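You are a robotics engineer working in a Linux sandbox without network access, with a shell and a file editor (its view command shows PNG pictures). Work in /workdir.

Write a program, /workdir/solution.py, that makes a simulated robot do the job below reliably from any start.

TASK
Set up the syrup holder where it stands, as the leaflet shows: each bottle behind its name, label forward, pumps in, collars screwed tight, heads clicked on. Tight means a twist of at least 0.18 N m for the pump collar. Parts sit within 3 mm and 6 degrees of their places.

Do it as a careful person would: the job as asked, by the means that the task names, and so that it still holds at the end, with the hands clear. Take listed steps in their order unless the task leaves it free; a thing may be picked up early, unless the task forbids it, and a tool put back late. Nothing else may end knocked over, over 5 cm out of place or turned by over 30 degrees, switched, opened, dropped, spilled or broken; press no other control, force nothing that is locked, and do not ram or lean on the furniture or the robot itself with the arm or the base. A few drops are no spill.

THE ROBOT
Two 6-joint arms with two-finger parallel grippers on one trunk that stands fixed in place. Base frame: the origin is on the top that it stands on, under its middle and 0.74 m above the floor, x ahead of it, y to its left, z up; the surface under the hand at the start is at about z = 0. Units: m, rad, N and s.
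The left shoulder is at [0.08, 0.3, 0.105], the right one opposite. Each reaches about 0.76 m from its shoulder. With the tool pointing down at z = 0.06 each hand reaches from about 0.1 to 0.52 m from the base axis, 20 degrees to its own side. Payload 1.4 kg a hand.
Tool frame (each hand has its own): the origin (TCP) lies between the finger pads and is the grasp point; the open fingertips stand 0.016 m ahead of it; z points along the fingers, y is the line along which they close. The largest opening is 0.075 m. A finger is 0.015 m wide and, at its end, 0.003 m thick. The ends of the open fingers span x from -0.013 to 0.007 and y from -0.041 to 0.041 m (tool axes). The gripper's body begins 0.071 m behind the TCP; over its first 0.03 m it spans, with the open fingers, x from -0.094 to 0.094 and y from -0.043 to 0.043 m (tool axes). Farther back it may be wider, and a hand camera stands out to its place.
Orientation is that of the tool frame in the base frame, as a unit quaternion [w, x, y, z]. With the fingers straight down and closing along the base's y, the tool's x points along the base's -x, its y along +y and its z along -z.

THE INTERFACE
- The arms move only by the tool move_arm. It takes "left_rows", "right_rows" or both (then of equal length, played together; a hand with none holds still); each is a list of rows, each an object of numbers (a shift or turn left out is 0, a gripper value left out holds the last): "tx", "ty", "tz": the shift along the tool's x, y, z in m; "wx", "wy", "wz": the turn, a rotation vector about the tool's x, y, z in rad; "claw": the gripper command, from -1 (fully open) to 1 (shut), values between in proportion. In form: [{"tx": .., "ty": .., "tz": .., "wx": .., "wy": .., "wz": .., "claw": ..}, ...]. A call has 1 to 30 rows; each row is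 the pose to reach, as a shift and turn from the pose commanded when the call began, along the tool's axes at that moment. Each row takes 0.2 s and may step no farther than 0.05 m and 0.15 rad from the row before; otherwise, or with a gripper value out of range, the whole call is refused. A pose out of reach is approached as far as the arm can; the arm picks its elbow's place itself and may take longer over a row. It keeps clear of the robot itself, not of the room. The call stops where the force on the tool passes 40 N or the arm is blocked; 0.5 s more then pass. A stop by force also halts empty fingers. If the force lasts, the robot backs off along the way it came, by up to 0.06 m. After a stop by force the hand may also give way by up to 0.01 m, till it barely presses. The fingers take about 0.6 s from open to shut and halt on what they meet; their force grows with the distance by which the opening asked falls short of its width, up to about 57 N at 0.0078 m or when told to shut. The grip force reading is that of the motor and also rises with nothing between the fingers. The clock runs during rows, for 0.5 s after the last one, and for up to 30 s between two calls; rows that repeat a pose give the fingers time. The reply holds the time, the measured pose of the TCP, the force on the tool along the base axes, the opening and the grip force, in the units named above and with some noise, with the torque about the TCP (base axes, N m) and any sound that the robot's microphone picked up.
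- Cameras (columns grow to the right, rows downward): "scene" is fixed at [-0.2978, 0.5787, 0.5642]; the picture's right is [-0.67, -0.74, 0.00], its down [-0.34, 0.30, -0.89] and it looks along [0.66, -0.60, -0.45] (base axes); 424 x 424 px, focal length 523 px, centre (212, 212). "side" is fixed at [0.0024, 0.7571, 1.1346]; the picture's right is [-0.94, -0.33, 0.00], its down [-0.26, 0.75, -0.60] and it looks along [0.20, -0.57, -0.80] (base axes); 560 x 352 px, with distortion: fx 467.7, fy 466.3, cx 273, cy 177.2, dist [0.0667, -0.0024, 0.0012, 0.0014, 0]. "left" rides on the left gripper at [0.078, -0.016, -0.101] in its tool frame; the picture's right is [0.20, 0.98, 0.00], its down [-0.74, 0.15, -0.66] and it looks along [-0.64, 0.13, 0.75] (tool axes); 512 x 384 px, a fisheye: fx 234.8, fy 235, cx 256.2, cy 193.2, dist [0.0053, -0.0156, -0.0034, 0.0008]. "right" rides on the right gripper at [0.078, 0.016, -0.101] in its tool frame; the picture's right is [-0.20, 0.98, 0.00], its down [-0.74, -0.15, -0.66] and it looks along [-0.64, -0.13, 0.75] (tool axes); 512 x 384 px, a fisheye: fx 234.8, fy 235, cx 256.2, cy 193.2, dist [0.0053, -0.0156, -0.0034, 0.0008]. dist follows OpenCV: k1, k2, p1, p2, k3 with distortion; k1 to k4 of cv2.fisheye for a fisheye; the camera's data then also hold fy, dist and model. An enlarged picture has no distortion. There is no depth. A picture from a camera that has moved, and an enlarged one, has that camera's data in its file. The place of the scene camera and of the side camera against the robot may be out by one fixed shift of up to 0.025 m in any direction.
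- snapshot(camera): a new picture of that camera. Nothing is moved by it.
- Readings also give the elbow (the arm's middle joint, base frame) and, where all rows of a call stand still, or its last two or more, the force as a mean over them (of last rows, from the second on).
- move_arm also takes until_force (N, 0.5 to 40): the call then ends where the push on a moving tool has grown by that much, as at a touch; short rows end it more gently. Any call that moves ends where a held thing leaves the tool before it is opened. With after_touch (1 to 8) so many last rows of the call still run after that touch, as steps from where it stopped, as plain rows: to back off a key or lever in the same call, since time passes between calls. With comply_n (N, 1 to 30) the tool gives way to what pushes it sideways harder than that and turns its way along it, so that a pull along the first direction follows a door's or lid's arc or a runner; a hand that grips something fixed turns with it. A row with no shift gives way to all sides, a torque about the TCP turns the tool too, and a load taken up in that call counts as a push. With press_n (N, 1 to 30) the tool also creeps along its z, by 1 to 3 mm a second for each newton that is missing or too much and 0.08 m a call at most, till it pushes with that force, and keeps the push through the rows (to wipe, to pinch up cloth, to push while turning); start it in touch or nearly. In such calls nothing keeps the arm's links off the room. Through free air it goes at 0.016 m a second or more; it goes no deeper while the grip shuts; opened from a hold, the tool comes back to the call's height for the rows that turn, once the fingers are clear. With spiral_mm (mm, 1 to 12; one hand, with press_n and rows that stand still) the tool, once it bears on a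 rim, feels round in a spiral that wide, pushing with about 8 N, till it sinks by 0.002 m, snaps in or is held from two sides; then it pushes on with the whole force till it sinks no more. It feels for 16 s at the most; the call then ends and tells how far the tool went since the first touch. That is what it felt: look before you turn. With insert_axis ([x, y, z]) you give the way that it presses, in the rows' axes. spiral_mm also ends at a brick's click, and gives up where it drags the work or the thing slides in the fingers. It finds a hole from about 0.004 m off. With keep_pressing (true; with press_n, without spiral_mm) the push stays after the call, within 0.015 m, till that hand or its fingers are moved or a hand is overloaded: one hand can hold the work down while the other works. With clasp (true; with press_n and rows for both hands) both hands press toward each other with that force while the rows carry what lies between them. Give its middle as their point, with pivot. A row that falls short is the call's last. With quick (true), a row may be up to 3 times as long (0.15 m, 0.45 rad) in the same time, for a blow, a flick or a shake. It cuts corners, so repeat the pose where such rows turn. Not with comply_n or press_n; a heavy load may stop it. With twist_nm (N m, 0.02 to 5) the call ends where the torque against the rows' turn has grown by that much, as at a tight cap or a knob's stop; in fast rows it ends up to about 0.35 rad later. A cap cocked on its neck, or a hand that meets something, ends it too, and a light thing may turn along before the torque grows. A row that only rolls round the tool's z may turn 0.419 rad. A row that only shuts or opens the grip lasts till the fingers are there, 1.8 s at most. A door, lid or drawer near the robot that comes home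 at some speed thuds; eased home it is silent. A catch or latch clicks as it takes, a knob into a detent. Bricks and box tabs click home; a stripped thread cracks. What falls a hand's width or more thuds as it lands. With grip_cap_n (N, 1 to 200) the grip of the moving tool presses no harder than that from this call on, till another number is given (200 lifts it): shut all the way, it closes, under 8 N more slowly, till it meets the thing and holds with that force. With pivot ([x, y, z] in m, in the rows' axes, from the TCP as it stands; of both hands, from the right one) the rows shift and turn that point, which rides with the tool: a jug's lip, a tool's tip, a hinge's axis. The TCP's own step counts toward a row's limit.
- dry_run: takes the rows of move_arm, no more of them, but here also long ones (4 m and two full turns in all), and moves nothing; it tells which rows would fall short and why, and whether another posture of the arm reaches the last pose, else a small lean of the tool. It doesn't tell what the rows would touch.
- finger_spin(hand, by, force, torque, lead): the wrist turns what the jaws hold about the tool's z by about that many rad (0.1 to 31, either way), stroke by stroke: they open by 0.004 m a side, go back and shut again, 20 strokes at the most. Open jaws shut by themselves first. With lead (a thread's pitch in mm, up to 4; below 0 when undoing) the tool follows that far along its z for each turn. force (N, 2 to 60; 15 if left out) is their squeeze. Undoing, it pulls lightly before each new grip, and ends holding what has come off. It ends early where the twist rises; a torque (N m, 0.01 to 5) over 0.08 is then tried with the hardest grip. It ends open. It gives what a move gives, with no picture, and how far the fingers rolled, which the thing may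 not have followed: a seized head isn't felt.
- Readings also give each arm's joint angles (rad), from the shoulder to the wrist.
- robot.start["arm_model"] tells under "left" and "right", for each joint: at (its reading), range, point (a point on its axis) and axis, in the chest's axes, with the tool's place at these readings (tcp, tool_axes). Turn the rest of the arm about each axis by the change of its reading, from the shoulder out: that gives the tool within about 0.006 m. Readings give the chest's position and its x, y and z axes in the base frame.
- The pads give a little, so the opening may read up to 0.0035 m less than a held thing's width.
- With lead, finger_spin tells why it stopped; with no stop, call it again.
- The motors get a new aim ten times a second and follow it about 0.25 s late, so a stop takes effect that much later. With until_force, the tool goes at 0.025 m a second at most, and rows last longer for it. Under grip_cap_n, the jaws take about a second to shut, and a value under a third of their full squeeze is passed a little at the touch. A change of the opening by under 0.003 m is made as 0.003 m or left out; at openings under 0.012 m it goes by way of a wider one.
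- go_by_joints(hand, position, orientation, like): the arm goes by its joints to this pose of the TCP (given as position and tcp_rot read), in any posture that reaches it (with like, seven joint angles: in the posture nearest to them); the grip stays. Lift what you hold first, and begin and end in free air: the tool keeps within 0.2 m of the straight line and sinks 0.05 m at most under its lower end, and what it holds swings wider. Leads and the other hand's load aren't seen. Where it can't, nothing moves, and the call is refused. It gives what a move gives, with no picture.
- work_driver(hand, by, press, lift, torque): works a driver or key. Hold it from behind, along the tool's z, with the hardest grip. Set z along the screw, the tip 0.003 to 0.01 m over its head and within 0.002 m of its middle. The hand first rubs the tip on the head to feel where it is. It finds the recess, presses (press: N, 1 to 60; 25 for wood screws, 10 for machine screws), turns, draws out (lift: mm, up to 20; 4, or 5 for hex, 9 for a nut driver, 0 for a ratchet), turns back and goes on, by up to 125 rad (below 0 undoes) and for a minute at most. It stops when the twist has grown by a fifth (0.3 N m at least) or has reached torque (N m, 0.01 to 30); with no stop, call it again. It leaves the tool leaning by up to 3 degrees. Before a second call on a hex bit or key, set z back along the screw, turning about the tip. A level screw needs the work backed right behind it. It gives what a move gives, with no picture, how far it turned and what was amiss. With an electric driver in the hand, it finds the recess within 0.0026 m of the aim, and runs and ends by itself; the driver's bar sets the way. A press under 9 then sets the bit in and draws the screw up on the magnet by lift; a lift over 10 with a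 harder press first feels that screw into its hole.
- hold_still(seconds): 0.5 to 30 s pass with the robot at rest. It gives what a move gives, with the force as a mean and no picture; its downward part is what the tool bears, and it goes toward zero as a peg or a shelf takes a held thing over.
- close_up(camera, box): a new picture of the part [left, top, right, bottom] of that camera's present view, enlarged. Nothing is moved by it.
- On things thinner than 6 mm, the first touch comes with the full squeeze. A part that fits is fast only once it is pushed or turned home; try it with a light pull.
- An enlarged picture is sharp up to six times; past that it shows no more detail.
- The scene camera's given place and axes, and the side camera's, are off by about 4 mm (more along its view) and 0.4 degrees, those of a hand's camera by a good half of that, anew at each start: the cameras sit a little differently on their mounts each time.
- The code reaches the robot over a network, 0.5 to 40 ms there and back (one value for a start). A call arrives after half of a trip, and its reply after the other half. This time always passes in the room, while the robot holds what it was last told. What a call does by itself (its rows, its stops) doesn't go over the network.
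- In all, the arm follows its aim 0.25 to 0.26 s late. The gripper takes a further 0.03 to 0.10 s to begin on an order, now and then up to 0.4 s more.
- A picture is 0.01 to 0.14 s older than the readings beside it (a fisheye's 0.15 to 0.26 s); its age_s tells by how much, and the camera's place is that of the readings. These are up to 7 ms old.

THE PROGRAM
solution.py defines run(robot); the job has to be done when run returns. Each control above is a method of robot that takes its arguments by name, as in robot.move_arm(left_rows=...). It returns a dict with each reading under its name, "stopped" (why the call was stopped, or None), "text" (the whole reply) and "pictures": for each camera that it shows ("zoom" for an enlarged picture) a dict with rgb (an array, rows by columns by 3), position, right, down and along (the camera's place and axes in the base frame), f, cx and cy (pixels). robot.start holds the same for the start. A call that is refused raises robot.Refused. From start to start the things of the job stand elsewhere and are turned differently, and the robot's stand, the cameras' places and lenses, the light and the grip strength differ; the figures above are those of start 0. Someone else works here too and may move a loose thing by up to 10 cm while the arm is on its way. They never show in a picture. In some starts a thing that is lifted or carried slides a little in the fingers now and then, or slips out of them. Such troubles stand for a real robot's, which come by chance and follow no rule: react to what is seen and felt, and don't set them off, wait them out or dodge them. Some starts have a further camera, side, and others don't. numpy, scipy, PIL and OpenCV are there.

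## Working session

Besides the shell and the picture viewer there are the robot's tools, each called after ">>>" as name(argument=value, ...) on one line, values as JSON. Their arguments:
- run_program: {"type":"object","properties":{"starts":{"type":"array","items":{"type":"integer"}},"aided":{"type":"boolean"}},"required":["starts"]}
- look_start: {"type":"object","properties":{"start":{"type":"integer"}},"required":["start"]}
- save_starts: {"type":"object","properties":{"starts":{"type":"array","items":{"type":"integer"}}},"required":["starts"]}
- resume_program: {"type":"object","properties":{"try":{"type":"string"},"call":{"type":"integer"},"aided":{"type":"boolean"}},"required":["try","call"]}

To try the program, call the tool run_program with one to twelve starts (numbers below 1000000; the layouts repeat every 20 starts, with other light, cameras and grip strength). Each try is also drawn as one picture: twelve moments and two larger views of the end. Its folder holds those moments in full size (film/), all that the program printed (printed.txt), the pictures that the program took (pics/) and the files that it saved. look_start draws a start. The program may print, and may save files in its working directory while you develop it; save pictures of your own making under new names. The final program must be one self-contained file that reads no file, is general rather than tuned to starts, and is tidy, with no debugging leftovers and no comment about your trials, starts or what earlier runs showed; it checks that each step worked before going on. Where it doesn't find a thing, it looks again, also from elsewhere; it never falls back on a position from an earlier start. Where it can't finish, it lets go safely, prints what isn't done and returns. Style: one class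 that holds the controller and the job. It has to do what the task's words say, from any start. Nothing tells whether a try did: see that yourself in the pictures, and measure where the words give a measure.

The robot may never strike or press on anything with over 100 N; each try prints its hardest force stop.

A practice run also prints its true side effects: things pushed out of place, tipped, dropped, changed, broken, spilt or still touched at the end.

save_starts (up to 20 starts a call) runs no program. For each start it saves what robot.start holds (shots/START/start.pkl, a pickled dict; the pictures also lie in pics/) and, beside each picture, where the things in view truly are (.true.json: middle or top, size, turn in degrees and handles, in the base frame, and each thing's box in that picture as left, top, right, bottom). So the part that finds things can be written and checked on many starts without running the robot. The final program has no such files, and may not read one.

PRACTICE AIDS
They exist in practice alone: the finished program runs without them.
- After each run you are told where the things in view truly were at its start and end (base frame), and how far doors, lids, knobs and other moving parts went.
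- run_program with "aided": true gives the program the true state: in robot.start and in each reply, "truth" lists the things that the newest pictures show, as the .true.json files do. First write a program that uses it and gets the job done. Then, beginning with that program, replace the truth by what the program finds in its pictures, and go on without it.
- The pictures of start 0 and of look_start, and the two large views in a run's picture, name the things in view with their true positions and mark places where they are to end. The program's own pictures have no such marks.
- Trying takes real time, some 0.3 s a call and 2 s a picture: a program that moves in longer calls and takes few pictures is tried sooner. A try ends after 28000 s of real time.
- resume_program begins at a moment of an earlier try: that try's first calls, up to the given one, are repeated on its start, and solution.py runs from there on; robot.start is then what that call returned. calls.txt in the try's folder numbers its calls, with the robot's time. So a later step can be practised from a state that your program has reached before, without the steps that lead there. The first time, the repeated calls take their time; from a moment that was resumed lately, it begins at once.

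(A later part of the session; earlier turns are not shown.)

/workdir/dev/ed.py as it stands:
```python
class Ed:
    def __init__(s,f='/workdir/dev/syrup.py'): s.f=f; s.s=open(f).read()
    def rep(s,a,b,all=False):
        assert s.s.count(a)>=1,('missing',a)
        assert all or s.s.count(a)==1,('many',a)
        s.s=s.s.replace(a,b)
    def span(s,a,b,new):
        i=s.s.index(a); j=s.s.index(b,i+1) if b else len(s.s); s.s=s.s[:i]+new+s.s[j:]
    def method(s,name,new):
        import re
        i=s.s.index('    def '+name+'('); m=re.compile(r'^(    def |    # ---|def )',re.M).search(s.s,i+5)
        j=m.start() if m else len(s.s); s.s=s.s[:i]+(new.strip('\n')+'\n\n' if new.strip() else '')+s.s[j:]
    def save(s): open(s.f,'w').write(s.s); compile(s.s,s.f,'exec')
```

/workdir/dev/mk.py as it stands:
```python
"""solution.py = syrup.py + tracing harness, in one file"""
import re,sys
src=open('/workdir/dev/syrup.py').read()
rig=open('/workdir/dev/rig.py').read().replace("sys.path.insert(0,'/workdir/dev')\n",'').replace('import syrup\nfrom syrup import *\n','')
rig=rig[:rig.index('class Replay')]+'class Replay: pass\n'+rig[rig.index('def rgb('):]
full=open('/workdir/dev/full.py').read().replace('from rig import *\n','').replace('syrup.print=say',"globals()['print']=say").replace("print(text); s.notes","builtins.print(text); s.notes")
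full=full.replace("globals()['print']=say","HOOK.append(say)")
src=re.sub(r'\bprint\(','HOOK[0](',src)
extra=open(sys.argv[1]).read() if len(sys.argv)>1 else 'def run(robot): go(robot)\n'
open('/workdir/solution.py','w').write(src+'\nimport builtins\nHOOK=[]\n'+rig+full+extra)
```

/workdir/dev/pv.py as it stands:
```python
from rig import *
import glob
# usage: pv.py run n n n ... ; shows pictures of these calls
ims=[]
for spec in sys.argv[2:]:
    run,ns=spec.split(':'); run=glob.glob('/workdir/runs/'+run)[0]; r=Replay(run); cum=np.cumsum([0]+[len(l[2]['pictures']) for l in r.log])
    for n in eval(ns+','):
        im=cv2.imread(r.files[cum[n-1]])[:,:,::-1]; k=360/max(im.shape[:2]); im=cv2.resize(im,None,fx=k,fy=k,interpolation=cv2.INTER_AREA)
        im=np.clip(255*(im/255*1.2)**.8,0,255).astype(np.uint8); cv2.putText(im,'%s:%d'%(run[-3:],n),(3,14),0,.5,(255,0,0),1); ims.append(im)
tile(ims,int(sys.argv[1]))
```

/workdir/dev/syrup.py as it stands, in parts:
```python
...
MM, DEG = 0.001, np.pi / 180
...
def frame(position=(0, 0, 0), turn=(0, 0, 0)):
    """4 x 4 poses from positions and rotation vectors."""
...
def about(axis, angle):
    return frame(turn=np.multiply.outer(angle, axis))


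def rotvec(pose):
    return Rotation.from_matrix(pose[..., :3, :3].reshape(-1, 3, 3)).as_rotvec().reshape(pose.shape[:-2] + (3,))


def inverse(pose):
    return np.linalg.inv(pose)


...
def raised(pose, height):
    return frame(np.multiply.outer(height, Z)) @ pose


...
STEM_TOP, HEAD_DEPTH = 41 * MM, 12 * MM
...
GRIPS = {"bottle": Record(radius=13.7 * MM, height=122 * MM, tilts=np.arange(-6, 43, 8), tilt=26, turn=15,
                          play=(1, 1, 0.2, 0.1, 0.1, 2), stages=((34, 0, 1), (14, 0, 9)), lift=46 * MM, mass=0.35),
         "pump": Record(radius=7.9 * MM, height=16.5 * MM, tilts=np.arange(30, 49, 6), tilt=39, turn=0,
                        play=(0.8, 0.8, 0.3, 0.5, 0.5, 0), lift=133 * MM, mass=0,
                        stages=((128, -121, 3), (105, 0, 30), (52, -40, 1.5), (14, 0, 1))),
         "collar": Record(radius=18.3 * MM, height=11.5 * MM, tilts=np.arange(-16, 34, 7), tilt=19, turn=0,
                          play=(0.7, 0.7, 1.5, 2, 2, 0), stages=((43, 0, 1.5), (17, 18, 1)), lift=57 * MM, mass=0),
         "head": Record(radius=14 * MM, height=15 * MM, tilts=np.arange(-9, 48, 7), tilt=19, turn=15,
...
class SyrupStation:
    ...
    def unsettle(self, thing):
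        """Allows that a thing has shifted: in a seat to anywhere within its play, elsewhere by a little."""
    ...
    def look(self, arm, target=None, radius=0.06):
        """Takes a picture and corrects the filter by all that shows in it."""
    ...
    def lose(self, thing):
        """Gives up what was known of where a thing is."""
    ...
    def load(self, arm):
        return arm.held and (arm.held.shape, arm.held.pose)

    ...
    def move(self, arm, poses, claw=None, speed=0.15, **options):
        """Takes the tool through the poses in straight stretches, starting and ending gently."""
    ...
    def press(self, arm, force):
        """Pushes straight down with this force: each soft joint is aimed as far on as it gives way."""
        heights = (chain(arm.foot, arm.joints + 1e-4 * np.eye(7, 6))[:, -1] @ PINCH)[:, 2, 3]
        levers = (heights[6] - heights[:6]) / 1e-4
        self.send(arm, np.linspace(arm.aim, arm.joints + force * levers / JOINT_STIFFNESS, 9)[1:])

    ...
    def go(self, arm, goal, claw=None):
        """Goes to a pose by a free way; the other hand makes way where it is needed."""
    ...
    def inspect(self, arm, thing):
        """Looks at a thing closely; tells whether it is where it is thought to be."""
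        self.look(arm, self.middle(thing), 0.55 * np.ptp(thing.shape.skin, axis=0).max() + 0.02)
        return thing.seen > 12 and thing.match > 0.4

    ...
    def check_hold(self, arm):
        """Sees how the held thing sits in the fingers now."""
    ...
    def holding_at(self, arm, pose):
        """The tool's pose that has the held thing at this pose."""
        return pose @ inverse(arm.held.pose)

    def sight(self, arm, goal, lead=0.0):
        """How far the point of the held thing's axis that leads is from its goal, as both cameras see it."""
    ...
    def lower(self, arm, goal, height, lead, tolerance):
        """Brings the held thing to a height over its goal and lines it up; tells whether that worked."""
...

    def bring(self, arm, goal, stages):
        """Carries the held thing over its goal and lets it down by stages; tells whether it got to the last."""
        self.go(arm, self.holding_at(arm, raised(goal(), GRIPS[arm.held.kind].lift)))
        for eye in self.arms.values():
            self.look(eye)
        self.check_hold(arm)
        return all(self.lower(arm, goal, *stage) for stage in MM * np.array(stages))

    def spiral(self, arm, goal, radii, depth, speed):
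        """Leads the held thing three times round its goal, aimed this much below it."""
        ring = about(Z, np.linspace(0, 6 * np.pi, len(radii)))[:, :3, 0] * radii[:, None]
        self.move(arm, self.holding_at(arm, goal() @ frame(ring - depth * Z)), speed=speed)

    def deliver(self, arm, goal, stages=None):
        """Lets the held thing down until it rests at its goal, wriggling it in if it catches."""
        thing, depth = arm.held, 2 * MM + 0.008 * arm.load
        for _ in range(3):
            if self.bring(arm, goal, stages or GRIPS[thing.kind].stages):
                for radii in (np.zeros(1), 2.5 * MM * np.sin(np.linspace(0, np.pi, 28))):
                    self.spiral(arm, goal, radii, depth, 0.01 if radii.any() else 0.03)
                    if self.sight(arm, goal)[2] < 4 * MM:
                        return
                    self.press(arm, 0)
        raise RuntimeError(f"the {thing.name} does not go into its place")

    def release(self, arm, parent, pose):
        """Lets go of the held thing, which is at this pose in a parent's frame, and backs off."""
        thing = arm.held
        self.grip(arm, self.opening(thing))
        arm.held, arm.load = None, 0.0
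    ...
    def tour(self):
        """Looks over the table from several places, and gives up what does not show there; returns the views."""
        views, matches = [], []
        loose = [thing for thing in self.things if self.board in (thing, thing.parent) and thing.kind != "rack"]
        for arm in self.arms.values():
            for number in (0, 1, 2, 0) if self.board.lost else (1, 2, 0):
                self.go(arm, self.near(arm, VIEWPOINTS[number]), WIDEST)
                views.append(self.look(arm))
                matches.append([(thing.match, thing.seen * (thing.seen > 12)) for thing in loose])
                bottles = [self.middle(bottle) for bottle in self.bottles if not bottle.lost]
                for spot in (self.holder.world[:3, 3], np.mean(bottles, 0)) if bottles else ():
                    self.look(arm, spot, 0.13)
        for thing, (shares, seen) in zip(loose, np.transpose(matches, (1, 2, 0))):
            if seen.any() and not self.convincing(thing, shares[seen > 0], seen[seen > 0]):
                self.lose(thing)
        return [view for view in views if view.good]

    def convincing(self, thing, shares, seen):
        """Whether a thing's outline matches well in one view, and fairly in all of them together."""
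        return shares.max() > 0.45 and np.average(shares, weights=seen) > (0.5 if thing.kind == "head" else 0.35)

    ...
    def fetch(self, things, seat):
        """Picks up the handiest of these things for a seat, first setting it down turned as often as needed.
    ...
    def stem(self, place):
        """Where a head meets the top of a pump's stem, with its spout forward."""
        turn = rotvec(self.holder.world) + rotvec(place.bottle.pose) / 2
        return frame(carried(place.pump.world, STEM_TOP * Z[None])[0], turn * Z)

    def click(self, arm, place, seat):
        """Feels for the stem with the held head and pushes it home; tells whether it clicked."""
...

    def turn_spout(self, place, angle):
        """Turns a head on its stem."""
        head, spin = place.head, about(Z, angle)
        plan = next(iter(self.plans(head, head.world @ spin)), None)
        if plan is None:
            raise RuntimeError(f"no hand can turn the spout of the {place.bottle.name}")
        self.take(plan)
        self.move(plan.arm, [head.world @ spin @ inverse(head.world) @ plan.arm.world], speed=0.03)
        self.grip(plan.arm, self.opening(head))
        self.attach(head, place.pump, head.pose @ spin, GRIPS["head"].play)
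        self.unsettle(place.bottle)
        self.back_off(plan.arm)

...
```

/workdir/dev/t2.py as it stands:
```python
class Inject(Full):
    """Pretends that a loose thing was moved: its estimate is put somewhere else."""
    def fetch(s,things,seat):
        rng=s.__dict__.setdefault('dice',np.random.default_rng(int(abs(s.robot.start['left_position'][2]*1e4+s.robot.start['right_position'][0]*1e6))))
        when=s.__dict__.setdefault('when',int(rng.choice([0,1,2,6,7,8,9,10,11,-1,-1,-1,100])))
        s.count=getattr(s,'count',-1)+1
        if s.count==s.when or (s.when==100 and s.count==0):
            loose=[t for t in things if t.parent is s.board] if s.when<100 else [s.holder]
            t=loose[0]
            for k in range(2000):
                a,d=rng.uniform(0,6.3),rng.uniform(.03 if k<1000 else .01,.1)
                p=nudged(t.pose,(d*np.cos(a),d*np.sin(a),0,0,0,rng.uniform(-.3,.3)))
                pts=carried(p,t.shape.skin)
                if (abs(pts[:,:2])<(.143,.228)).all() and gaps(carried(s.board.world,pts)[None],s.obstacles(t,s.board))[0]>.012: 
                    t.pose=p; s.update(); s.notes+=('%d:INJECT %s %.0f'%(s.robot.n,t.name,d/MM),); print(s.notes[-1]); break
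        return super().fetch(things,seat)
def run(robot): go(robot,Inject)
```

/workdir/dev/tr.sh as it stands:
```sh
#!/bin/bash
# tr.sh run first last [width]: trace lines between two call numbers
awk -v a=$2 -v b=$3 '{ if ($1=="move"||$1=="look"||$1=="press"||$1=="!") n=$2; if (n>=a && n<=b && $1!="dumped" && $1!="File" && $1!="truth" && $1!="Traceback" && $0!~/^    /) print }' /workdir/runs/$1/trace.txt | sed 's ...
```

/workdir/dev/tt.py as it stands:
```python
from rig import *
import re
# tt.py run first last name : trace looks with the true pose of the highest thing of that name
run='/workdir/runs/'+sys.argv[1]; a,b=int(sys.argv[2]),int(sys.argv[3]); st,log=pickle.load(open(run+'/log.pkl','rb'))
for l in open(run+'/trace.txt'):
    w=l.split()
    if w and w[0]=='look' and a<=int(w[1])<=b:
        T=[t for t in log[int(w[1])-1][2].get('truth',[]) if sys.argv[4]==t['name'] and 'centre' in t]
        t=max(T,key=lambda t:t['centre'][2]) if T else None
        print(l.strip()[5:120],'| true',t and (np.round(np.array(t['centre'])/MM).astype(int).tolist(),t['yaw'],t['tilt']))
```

```bash
cd /workdir/dev; cat > q19.py <<'E'
import glob,sys,numpy as np,collections
D=collections.defaultdict(list)
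for f in glob.glob('/workdir/runs/'+sys.argv[1]+'/trace.txt'):
    for l in open(f):
        if l.startswith('  convincing'):
            _,k,o,mx,av,n,d=l.split(); D[k].append((o=='True',float(mx),float(av),int(n),float(d)))
for k,v in D.items():
    v=np.array(v); g=v[(v[:,4]<8)&(v[:,4]>=0)]; b=v[v[:,4]>=8]
    print(k,len(g),'true: max',np.percentile(g[:,1],(0,2,10,50)).round(2),'mean',np.percentile(g[:,2],(0,2,10,50)).round(2),'rejected',int((g[:,0]==0).sum()),'| false',[(int(x[0]),*map(float,x[1:3]),int(x[4])) for x in b])
E
python q19.py "035*"; python tt.py 035_start205 618 656 "collar" | cut -c1-130 | head -30
```

```text
holder 54 true: max [0.19 0.31 0.98 0.99] mean [0.1  0.25 0.83 0.91] rejected 2 | false []
board 40 true: max [0.83 0.83 0.85 1.  ] mean [0.73 0.75 0.76 0.98] rejected 0 | false [(1, 1.0, 0.98, 28), (1, 1.0, 0.98, 36)]
bottle 51 true: max [0.64 0.65 0.71 0.8 ] mean [0.51 0.52 0.59 0.68] rejected 0 | false [(0, 0.24, 0.18, 38), (1, 0.86, 0.76, 26), (1, 0.82, 0.75, 25), (1, 0.83, 0.74, 25), (1, 0.77, 0.71, 14), (1, 0.97, 0.74, 33), (1, 0.85, 0.74, 22), (0, 0.35, 0.21, 76)]
collar 73 true: max [0.1  0.98 1.   1.  ] mean [0.07 0.93 0.94 0.99] rejected 1 | false [(0, 0.0, 0.0, 89), (0, 0.35, 0.11, 33), (1, 1.0, 0.96, 27), (1, 1.0, 0.99, 26), (1, 1.0, 0.97, 29), (1, 1.0, 0.97, 15), (1, 1.0, 0.89, 26), (1, 1.0, 0.89, 41)]
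head 84 true: max [0.97 0.97 0.98 1.  ] mean [0.88 0.93 0.94 0.96] rejected 0 | false [(1, 1.0, 0.98, 29), (1, 0.99, 0.97, 32), (1, 0.99, 0.95, 31), (1, 0.98, 0.92, 38), (1, 0.97, 0.94, 89)]
618 l Z ok col 54:0.81 held(268.8 74.5 157.4 | -0.2 -0.3 69.9) | true None
619 r Z ok car 16:0.44 col 41:0.95 held(267.9 75.3 158.2 | -0.3 -0.2 70.1) | true None
621 l Z ok col 58:0.81 held(269.6 76.5 157.3 | -0.3 -0.4 70.5) | true None
622 r Z ok car 15:0.40 col 43:0.95 held(269.4 76.9 157.7 | -0.4 -0.2 70.5) | true None
624 l Z ok col 40:0.80 held(270.9 76.0 146.1 | -0.2 -0.7 70.1) | true None
625 r Z ok car 20:0.40 col 41:0.90 held(270.8 76.3 146.4 | -0.5 -0.2 70.1) | true None
628 l Z ok col 40:0.97 held(271.0 75.9 146.6 | -0.8 -0.0 70.4) | true None
629 r Z ok col 40:0.93 held(271.2 75.9 146.6 | -1.1 0.4 70.3) | true None
633 l W ok col 70:0.83 held(270.0 77.3 197.2 | -0.1 -0.2 69.8) | true None
634 r W ok min 17:0.41 col 47:0.89 held(270.0 77.1 196.8 | -0.1 -0.1 69.8) | true None
635 l Z ok col 66:0.83 held(270.7 76.5 196.2 | 0.5 -0.6 69.8) | true None
637 l Z ok col 65:0.88 held(270.6 77.3 183.3 | -0.1 -0.3 69.7) | true None
638 r Z ok van 25:0.32 col 47:0.89 held(269.5 78.3 184.2 | -0.2 -0.2 69.7) | true None
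640 l Z ok col 69:0.86 held(268.4 75.9 184.2 | -0.0 -0.3 69.6) | true None
641 r Z ok van 25:0.32 col 47:0.87 held(268.3 75.7 184.2 | -0.2 0.0 69.6) | true None
643 l Z ok pum 76:0.37 col 57:0.81 held(270.2 74.8 156.8 | 0.2 -0.6 70.1) | true None
644 r Z ok car 16:0.44 col 42:0.98 held(269.8 75.1 157.1 | 0.1 -0.5 70.3) | true None
646 l Z ok pum 73:0.45 col 57:0.77 held(270.2 76.0 157.1 | -0.1 -0.6 70.0) | true None
647 r Z ok car 15:0.40 col 42:0.98 held(270.1 76.1 157.2 | -0.3 -0.4 70.0) | true None
649 l Z ok col 39:0.92 held(271.2 76.5 146.8 | -0.3 -0.1 69.6) | true None
650 r Z ok col 42:0.86 held(271.1 76.5 146.8 | -0.6 0.2 69.6) | true None
653 l Z ok col 39:0.95 held(271.4 76.3 147.0 | -1.2 0.4 70.4) | true None
654 r Z ok col 41:0.83 held(271.5 76.3 147.1 | -1.4 0.6 70.3) | true None
```

```bash
cd /workdir/dev; ./tr.sh 035_start205 608 634 130 | grep -v "^ look"; grep -B3 "DISTURBED" ../runs/035_start217/trace.txt | tail -4 | cut -c1-150; ./tr.sh 035_start165 54 106 110 | grep -v "^ move\|^ press" | sed -n '8,26p'
```

```text
 press 608 0 [ 0.0 -1.0 -0.]
 move 609 l by [ 0.0 0.0 50.] 0° off [-1.2 0.8 -0.8] [ 0.1 -0.1 -0.0 ] F [-2.0 1.0 -1.] w 35.0
 move 610 l by [ 1.5 0.8 -0.6] 1° off [0.3 0.1 0.7] [0.0 0.0 0.3] F [ 0.0 -1.0 1.] w 35.0
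 move 614 l by [ -1.3 -0.2 -13.6] 0° off [ 0.7 -0.5 -0.1] [-0.0 0.2 -0.1] F [ 2.0 -2.0 2.] w 35.0
 off [ 0.1 -0.0 43.3]
 move 617 l by [ 0.1 -0.2 -26.3] 1° off [-1.0 -0.5 1.0 ] [ 0.2 0.1 -0.2] F [ 2.0 -0.0 2.] w 35.0
 off [-1.4 1.0 17.5]
 move 620 l by [ 1.5 1.0 -0.5] 0° off [ 0.2 0.3 -0.1] [-0.1 -0.3 0.3] F [ 0.0 -1.0 1.] w 35.0
 off [ 0.6 0.2 17.1]
 move 623 l by [ 0.0 -0.6 -19.0 ] 0° off [ 0.8 -0.0 7.6] [-0.0 -0.4 -0.0 ] F [ 0.0 -2.0 5.] w 35.0
 off [ 0.4 -1.4 5.8]
 press 626 0 [-0.0 0.0 -1.]
 move 627 l by [-1.5 0.0 -7.9] 0° off [ 1.4 -0.2 7.9] [-0.6 -1.0 0.2] F [-1.0 1.0 4.] w 35.0
 off [-0.1 -1.5 6.1]
 press 630 0 [-1.0 0.0 -1.]
 move 631 l by [ 0.0 0.0 60.] 0° off [0.3 0.8 0.5] [-0.0 0.1 0.1] F [-2.0 0.0 -3.] w 35.0
 move 632 l by [-1.3 -0.3 -9.9] 1° off [ 0.8 0.1 -0.2] [0.1 0.2 0.1] F [-0.0 -1.0 1.] w 35.0
  look 622 r Z ok hea 60:0.93
  move 623 r by [ -4.5  16.3 -20.7] 0° off [-0.1  1.5 -1. ] [0.2 0.4 0.4] F [ 5. -2.  1.] w 43.7
  look 624 r Z ok hol 36:0.19 hea 60:0.92
  DISTURBED 624
 convincing collar True 1.00 0.98 6 1
 convincing collar True 1.00 1.00 5 1
 convincing head True 1.00 0.94 6 0
 convincing head True 1.00 0.98 5 1
 convincing head True 1.00 0.96 6 0
 err boa(0 1 0°) pum(1 -0) pum(1 -0) pum(1 -1) van(0 0 -180°) car(0 -1 93°) min(0 1 90°) col(0 1) col(1 1) col
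#### put_bottle y=-75 call 54 t=89
54:INJECT holder 31
 take mint (431.0 189.7 8.4 | -0.1 -0.1 -0.2) left -39/34 -37/34 to (295.1 -101.6 15.9 | 0.1 -0.0 2.9)
 look 57 l W ok hol 47:0.26 min 172:0.82
 look 58 l Z ok min 172:0.90
 look 60 l Z ok car 24:0.42 min 172:0.90
 look 62 l Z ok min 172:0.94
 look 65 l Z ok min 172:0.90 held(412.5 193.9 45.8 | 3.1 -0.7 -0.5)
 look 67 l W ok hol 40:0.12 min 172:0.75 held(297.5 -93.7 55.6 | -0.7 -1.7 2.7)
 DISTURBED 67
 look 68 r W ok hol 52:0.21 min 114:0.70 held(297.9 -93.5 55.3 | -0.5 -1.8 2.8)
 look 69 l Z ok hol 47:0.09 pum 34:0.44 min 172:0.74 held(297.5 -92.9 55.6 | -0.5 -2.1 2.8)
 look 71 l Z ok hol 49:0.10 min 172:0.77 held(291.2 -100.4 53.0 | 0.2 -0.3 2.6)
```

```bash
cd /workdir/dev; cat > q20.py <<'E'
from rig import *
run,a,b,y=sys.argv[1],int(sys.argv[2]),int(sys.argv[3]),float(sys.argv[4])
start,log=pickle.load(open('/workdir/runs/'+run+'/log.pkl','rb'))
last=None
for n,(name,k,r) in enumerate(log,1):
    if a<=n<=b and 'truth' in r and name=='move_arm':
        cur=' '.join('%s(%d %d %d t%d)'%(x['name'].split()[-1][:3],*np.round(np.array(x['centre'])/MM),x['tilt']) for x in r['truth'] if any(k in x['name'] for k in('pump','bottle')) and abs(x['centre'][1]-y)<.02 and x['centre'][0]<.3)
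        if cur!=last: print(n,cur); last=cur
E
python q20.py 035_start205 595 730 0.075; python pv.py 4 "035_start205:621,622,628,629"
```

```text
595 bot(266 74 81 t0) pum(265 74 106 t0) col(267 75 167 t1)
598 bot(266 74 81 t0) pum(265 74 106 t0) col(264 74 166 t1)
601 bot(266 74 81 t0) pum(266 73 106 t0) col(266 72 157 t2)
609 bot(266 74 81 t0) pum(266 73 106 t0) col(265 73 206 t2)
610 bot(266 74 81 t0) pum(266 73 106 t0) col(267 73 206 t1)
614 bot(266 74 81 t0) pum(266 73 106 t0) col(266 73 192 t1)
617 bot(266 74 81 t0) pum(266 73 106 t0) col(264 72 167 t1)
620 bot(266 74 81 t0) pum(266 73 106 t0) col(266 73 166 t1)
623 bot(266 74 81 t0) pum(266 73 106 t0) col(267 73 155 t1)
627 bot(266 74 81 t0) pum(266 73 106 t0) col(267 73 155 t2)
630 bot(266 74 81 t0) pum(266 73 106 t0) col(267 73 155 t1)
631 bot(266 74 81 t0) pum(266 73 106 t0) col(268 73 215 t2)
632 bot(266 74 81 t0) pum(266 73 106 t0) col(267 73 205 t0)
636 bot(266 74 81 t0) pum(266 73 106 t0) col(266 74 193 t1)
639 bot(266 74 81 t0) pum(266 73 106 t0) col(265 72 193 t1)
642 bot(266 74 81 t0) pum(266 73 106 t0) col(266 72 166 t0)
645 bot(266 74 81 t0) pum(266 73 106 t0) col(266 73 166 t1)
648 bot(266 74 81 t0) pum(266 73 106 t0) col(267 73 155 t2)
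651 bot(266 74 81 t0) pum(267 73 106 t0) col(268 73 155 t2)
652 bot(266 74 81 t0) pum(267 73 106 t0) col(268 73 155 t3)
655 bot(266 74 81 t0) pum(267 73 106 t0) col(268 73 155 t2)
656 bot(266 74 81 t0) pum(267 73 106 t0) col(269 75 214 t3)
657 bot(266 74 81 t0) pum(267 73 106 t0)
705 bot(266 74 81 t0) pum(267 73 106 t0) col(262 79 207 t1)
709 bot(266 74 81 t0) pum(267 73 106 t0) col(266 75 194 t1)
712 bot(266 74 81 t0) pum(267 73 106 t0) col(265 73 190 t1)
715 bot(266 74 81 t0) pum(267 73 106 t0) col(265 71 168 t1)
718 bot(266 74 81 t0) pum(267 73 106 t0) col(265 73 166 t1)
721 bot(266 74 81 t1) pum(266 74 106 t1) col(265 74 150 t1)
724 bot(266 74 81 t0) pum(267 74 106 t0) col(266 74 150 t0)
```

View /workdir/pics/m.png

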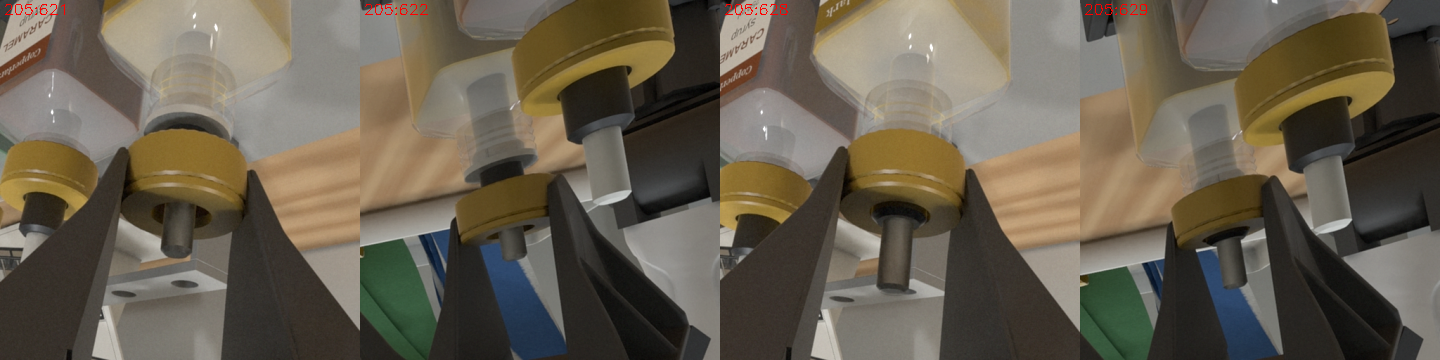

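```bash
cd /workdir/dev; cat > q21.py <<'E'
import glob,sys,re,collections
C=collections.defaultdict(collections.Counter); N=collections.defaultdict(list)
for f in glob.glob('/workdir/runs/'+sys.argv[1]+'/trace.txt'):
    for seg in open(f).read().split('#### '):
        k=seg.split(' ')[0]
        if k in('put_bottle','put_pump','put_collar'):
            C[k][len(re.findall(r'  press \d+ 0',seg))]+=1; N[k].append(seg.count('  off ['))
        if k=='put_head': C[k][len(re.findall(r'  press \d+ 0',seg))-1]+=1; N[k].append(seg.count('  off ['))
for k in C: print(k,sorted(C[k].items()),'sights mean %.1f max %d'%(sum(N[k])/len(N[k]),max(N[k])))
E
python q21.py "03[025]*"
```

```text
put_bottle [(0, 101), (3, 1)] sights mean 4.9 max 15
put_pump [(0, 96)] sights mean 6.0 max 10
put_collar [(0, 62), (1, 10), (2, 13), (3, 4), (4, 4), (5, 2), (6, 1)] sights mean 6.8 max 25
put_head [(-1, 3), (0, 74), (1, 17), (2, 1), (4, 1)] sights mean 4.7 max 14
```

```bash
cd /workdir/dev; cat > q22.py <<'E'
from rig import *
import glob,re
A=[]
for run in sorted(glob.glob('/workdir/runs/'+sys.argv[1])):
    try: start,log=pickle.load(open(run+'/log.pkl','rb'))
    except Exception: continue
    for seg in open(run+'/trace.txt').read().split('#### '):
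        if not seg.startswith('put_collar'): continue
        n=0; rows=[]
        for l in seg.split('\n'):
            m=re.match(r'  look (\d+)',l)
            if m: n=int(m.group(1))
            if l.startswith('  off ['):
                o=np.array(l[7:-1].split(),float); T=log[n-1][2].get('truth',[])+log[n-2][2].get('truth',[])
                P=lambda k:[np.array(x['centre'])/MM for x in T if k in x['name']]
                pairs=[(c-b) for c in P('collar') for b in P('bottle') if np.linalg.norm((c-b)[:2])<8 and abs(c[2]-b[2]-69-o[2])<3]
                if pairs: rows.append((*o,*pairs[0]))
        for a,b in zip(rows,rows[1:]):
            if 12<a[2]<22 and b[2]<9: A.append((*a,*b))
A=np.array(A); stuck=A[:,8]>4
for name,S in (('in',A[~stuck]),('stuck',A[stuck])):
    print(name,len(S),'before: true |xy| %.2f'%np.hypot(S[:,3],S[:,4]).mean(),'mean',S[:,3:5].mean(0),'after: true |xy| %.2f'%np.hypot(S[:,9],S[:,10]).mean(),'mean',S[:,9:11].mean(0),'est |xy| %.2f'%np.hypot(S[:,6],S[:,7]).mean(),'z',np.percentile(S[:,8],(0,25,50,75,100)),np.percentile(S[:,11],(0,50,100)))
print(np.c_[A[stuck][:,[3,4,9,10,11]],np.hypot(*A[stuck][:,6:8].T).round(1)][:14].T)
E
python q22.py "03[025]*"
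```

```text
in 81 before: true |xy| 1.55 mean [-1.0864  0.4198] after: true |xy| 0.70 mean [-0.3086  0.2222] est |xy| 0.88 z [-1.   0.   0.4  0.8  3.8] [69. 69. 74.]
stuck 31 before: true |xy| 1.29 mean [-0.7097 -0.0968] after: true |xy| 1.54 mean [ 0.     -1.0323] est |xy| 1.59 z [4.1  5.4  5.8  6.25 8.8 ] [73. 74. 79.]
[[-2.   0.   0.  -1.  -1.   0.  -1.  -1.  -1.   0.  -1.   0.  -1.  -1. ]
 [ 0.   0.   2.  -1.   0.   1.  -1.   0.  -1.  -1.  -1.   0.   0.   1. ]
 [ 0.   0.  -1.  -1.  -1.   1.   1.   0.   1.   0.   1.   0.  -1.   0. ]
 [-2.  -1.   0.  -1.  -1.   0.  -1.  -1.  -1.  -1.  -2.  -2.   0.  -1. ]
 [74.  74.  74.  74.  73.  74.  74.  74.  74.  74.  77.  77.  73.  74. ]
 [ 1.6  2.2  2.   0.7  0.9  1.2  2.1  1.3  1.5  1.4  2.5  1.6  0.8  1.6]]
```

```bash
cd /workdir/dev; cat > e34.py <<'E'
from ed import Ed
e=Ed()
e.rep("stages=((43, 0, 1.5), (17, 18, 1))","stages=((43, 0, 1.5), (11, 3, 0.7))")
e.method('convincing','')
e.rep("""            if seen.any() and not self.convincing(thing, shares[seen > 0], seen[seen > 0]):
""","""            if seen.any() and np.average(shares, weights=seen) < (0.38 if thing.kind == "bottle" else 0.55):
""")
e.method('bring','''
    def bring(self, arm, goal, stages):
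        """Carries the held thing over its goal and lets it down by stages; tells whether it got to the last."""
        self.go(arm, self.holding_at(arm, raised(goal(), GRIPS[arm.held.kind].lift)))
        for eye in self.arms.values():
            self.look(eye)
        if self.disturbed and not self.troubles:
            raise RuntimeError("something has been moved")
        self.check_hold(arm)
        return all(self.lower(arm, goal, *stage) for stage in stages)

    def offers(self, arm, goal, stages=None):
        """Lines the held thing up just over its goal, again and again; every third time it begins from above."""
        ready, stages = False, MM * np.array(stages or GRIPS[arm.held.kind].stages)
        for tries in range(6):
            ready = self.lower(arm, goal, *stages[-1]) if ready and tries % 3 else self.bring(arm, goal, stages)
            if ready:
                yield
''')
e.method('spiral','''
    def spiral(self, arm, goal, radii, depth, speed):
        """Leads the held thing three times round its goal, aimed this much below it."""
        ring = about(Z, np.linspace(0, 6 * np.pi, len(radii)))[:, :3, 0] * radii[:, None]
        self.move(arm, self.holding_at(arm, goal() @ frame(ring - np.outer(depth, Z))), speed=speed)
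''')
e.method('deliver','''
    def deliver(self, arm, goal, stages=None):
        """Lets the held thing down until it rests at its goal, wriggling it in if it catches."""
        depth, wriggle = 2 * MM + 0.008 * arm.load, 2.5 * MM * np.sin(np.linspace(0, np.pi, 28))
        for _ in self.offers(arm, goal, stages):
            self.spiral(arm, goal, np.zeros(1), depth, 0.03)
            height = self.sight(arm, goal)[2]
            if height > 4 * MM:
                self.press(arm, 0)
                self.spiral(arm, goal, wriggle, depth - height * (1 - np.linspace(0, 1, 28) ** 3), 0.007)
                height = self.sight(arm, goal)[2]
            if height <= 4 * MM:
                return
            self.press(arm, 0)
        raise RuntimeError(f"the {arm.held.name} does not go into its place")
''')
e.method('put_head','''
    def unsettle_all(self, place):
        for thing in (place.bottle, place.pump, place.collar):
            self.unsettle(thing)

    def put_head(self, place):
        arm, seat = self.fetch(self.heads, lambda: self.stem(place))
        self.unsettle_all(place)
        for _ in self.offers(arm, seat):
            if self.click(arm, place, seat):
                turn = rotvec(inverse(place.pump.world) @ arm.held.world) * Z
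                place.head = self.release(arm, place.pump, frame((STEM_TOP - HEAD_DEPTH) * Z, turn))
                self.unsettle(place.bottle)
                self.inspect(arm, place.head)
                return
            self.unsettle_all(place)
        raise RuntimeError(f"the head does not click onto the pump of the {place.bottle.name}")
''')
e.save()
s=open('/workdir/dev/full.py').read()
i=s.index("    def convincing("); j=s.index("    def turn_spout")
s=s[:i]+"    def lose(s,thing):\n        print('  lose',thing.name,s.robot.n); super().lose(thing)\n"+s[j:]
open('/workdir/dev/full.py','w').write(s)
E
python e34.py; grep -n "" syrup.py | awk 'length>126' | head; sed -n '/def click/,/return home/p' syrup.py
```

```text
    def click(self, arm, place, seat):
        """Feels for the stem with the held head and pushes it home; tells whether it clicked."""
        self.spiral(arm, seat, np.linspace(0, 1.6 * MM, 28), 4 * MM, 0.004)
        for force in (6, 19, 25, 31):
            self.press(arm, force)
            heard = "snap" in self.reply["text"]
            self.loosen(place.bottle, (0.2, 0.2, 0, 0.6, 0.6, 0))
            depth = -self.sight(arm, seat)[2]
            home = heard or depth > HEAD_DEPTH - 1.5 * MM
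            if home or depth < 1.6 * MM:
                break
        self.press(arm, 0)
        return home
```

```bash
cd /workdir/dev; export OMP_NUM_THREADS=1 OPENBLAS_NUM_THREADS=1; timeout 500 python dry.py "[12]"; cp syrup.py vers/syrup_036.py; sed -i 's/\[0,1,2,6,7,8,9,10,11,-1,-1,-1,100\]/[0,2,7,9,10,11,-1,-1,-1,-1,-1,100,100]/' t2.py; python mk.py t2.py
```

```text
12  83s min:l-50/26 car:l-40/26 van:l-40/26 pum:r49/42 pum:r40/42 pum:r40/42 col:l-40/33 Tr130 col:l-59/26 Tl120 col:l-50/26 Tl130 hea:r20/40 hea:r20/33 hea:r0/40
```

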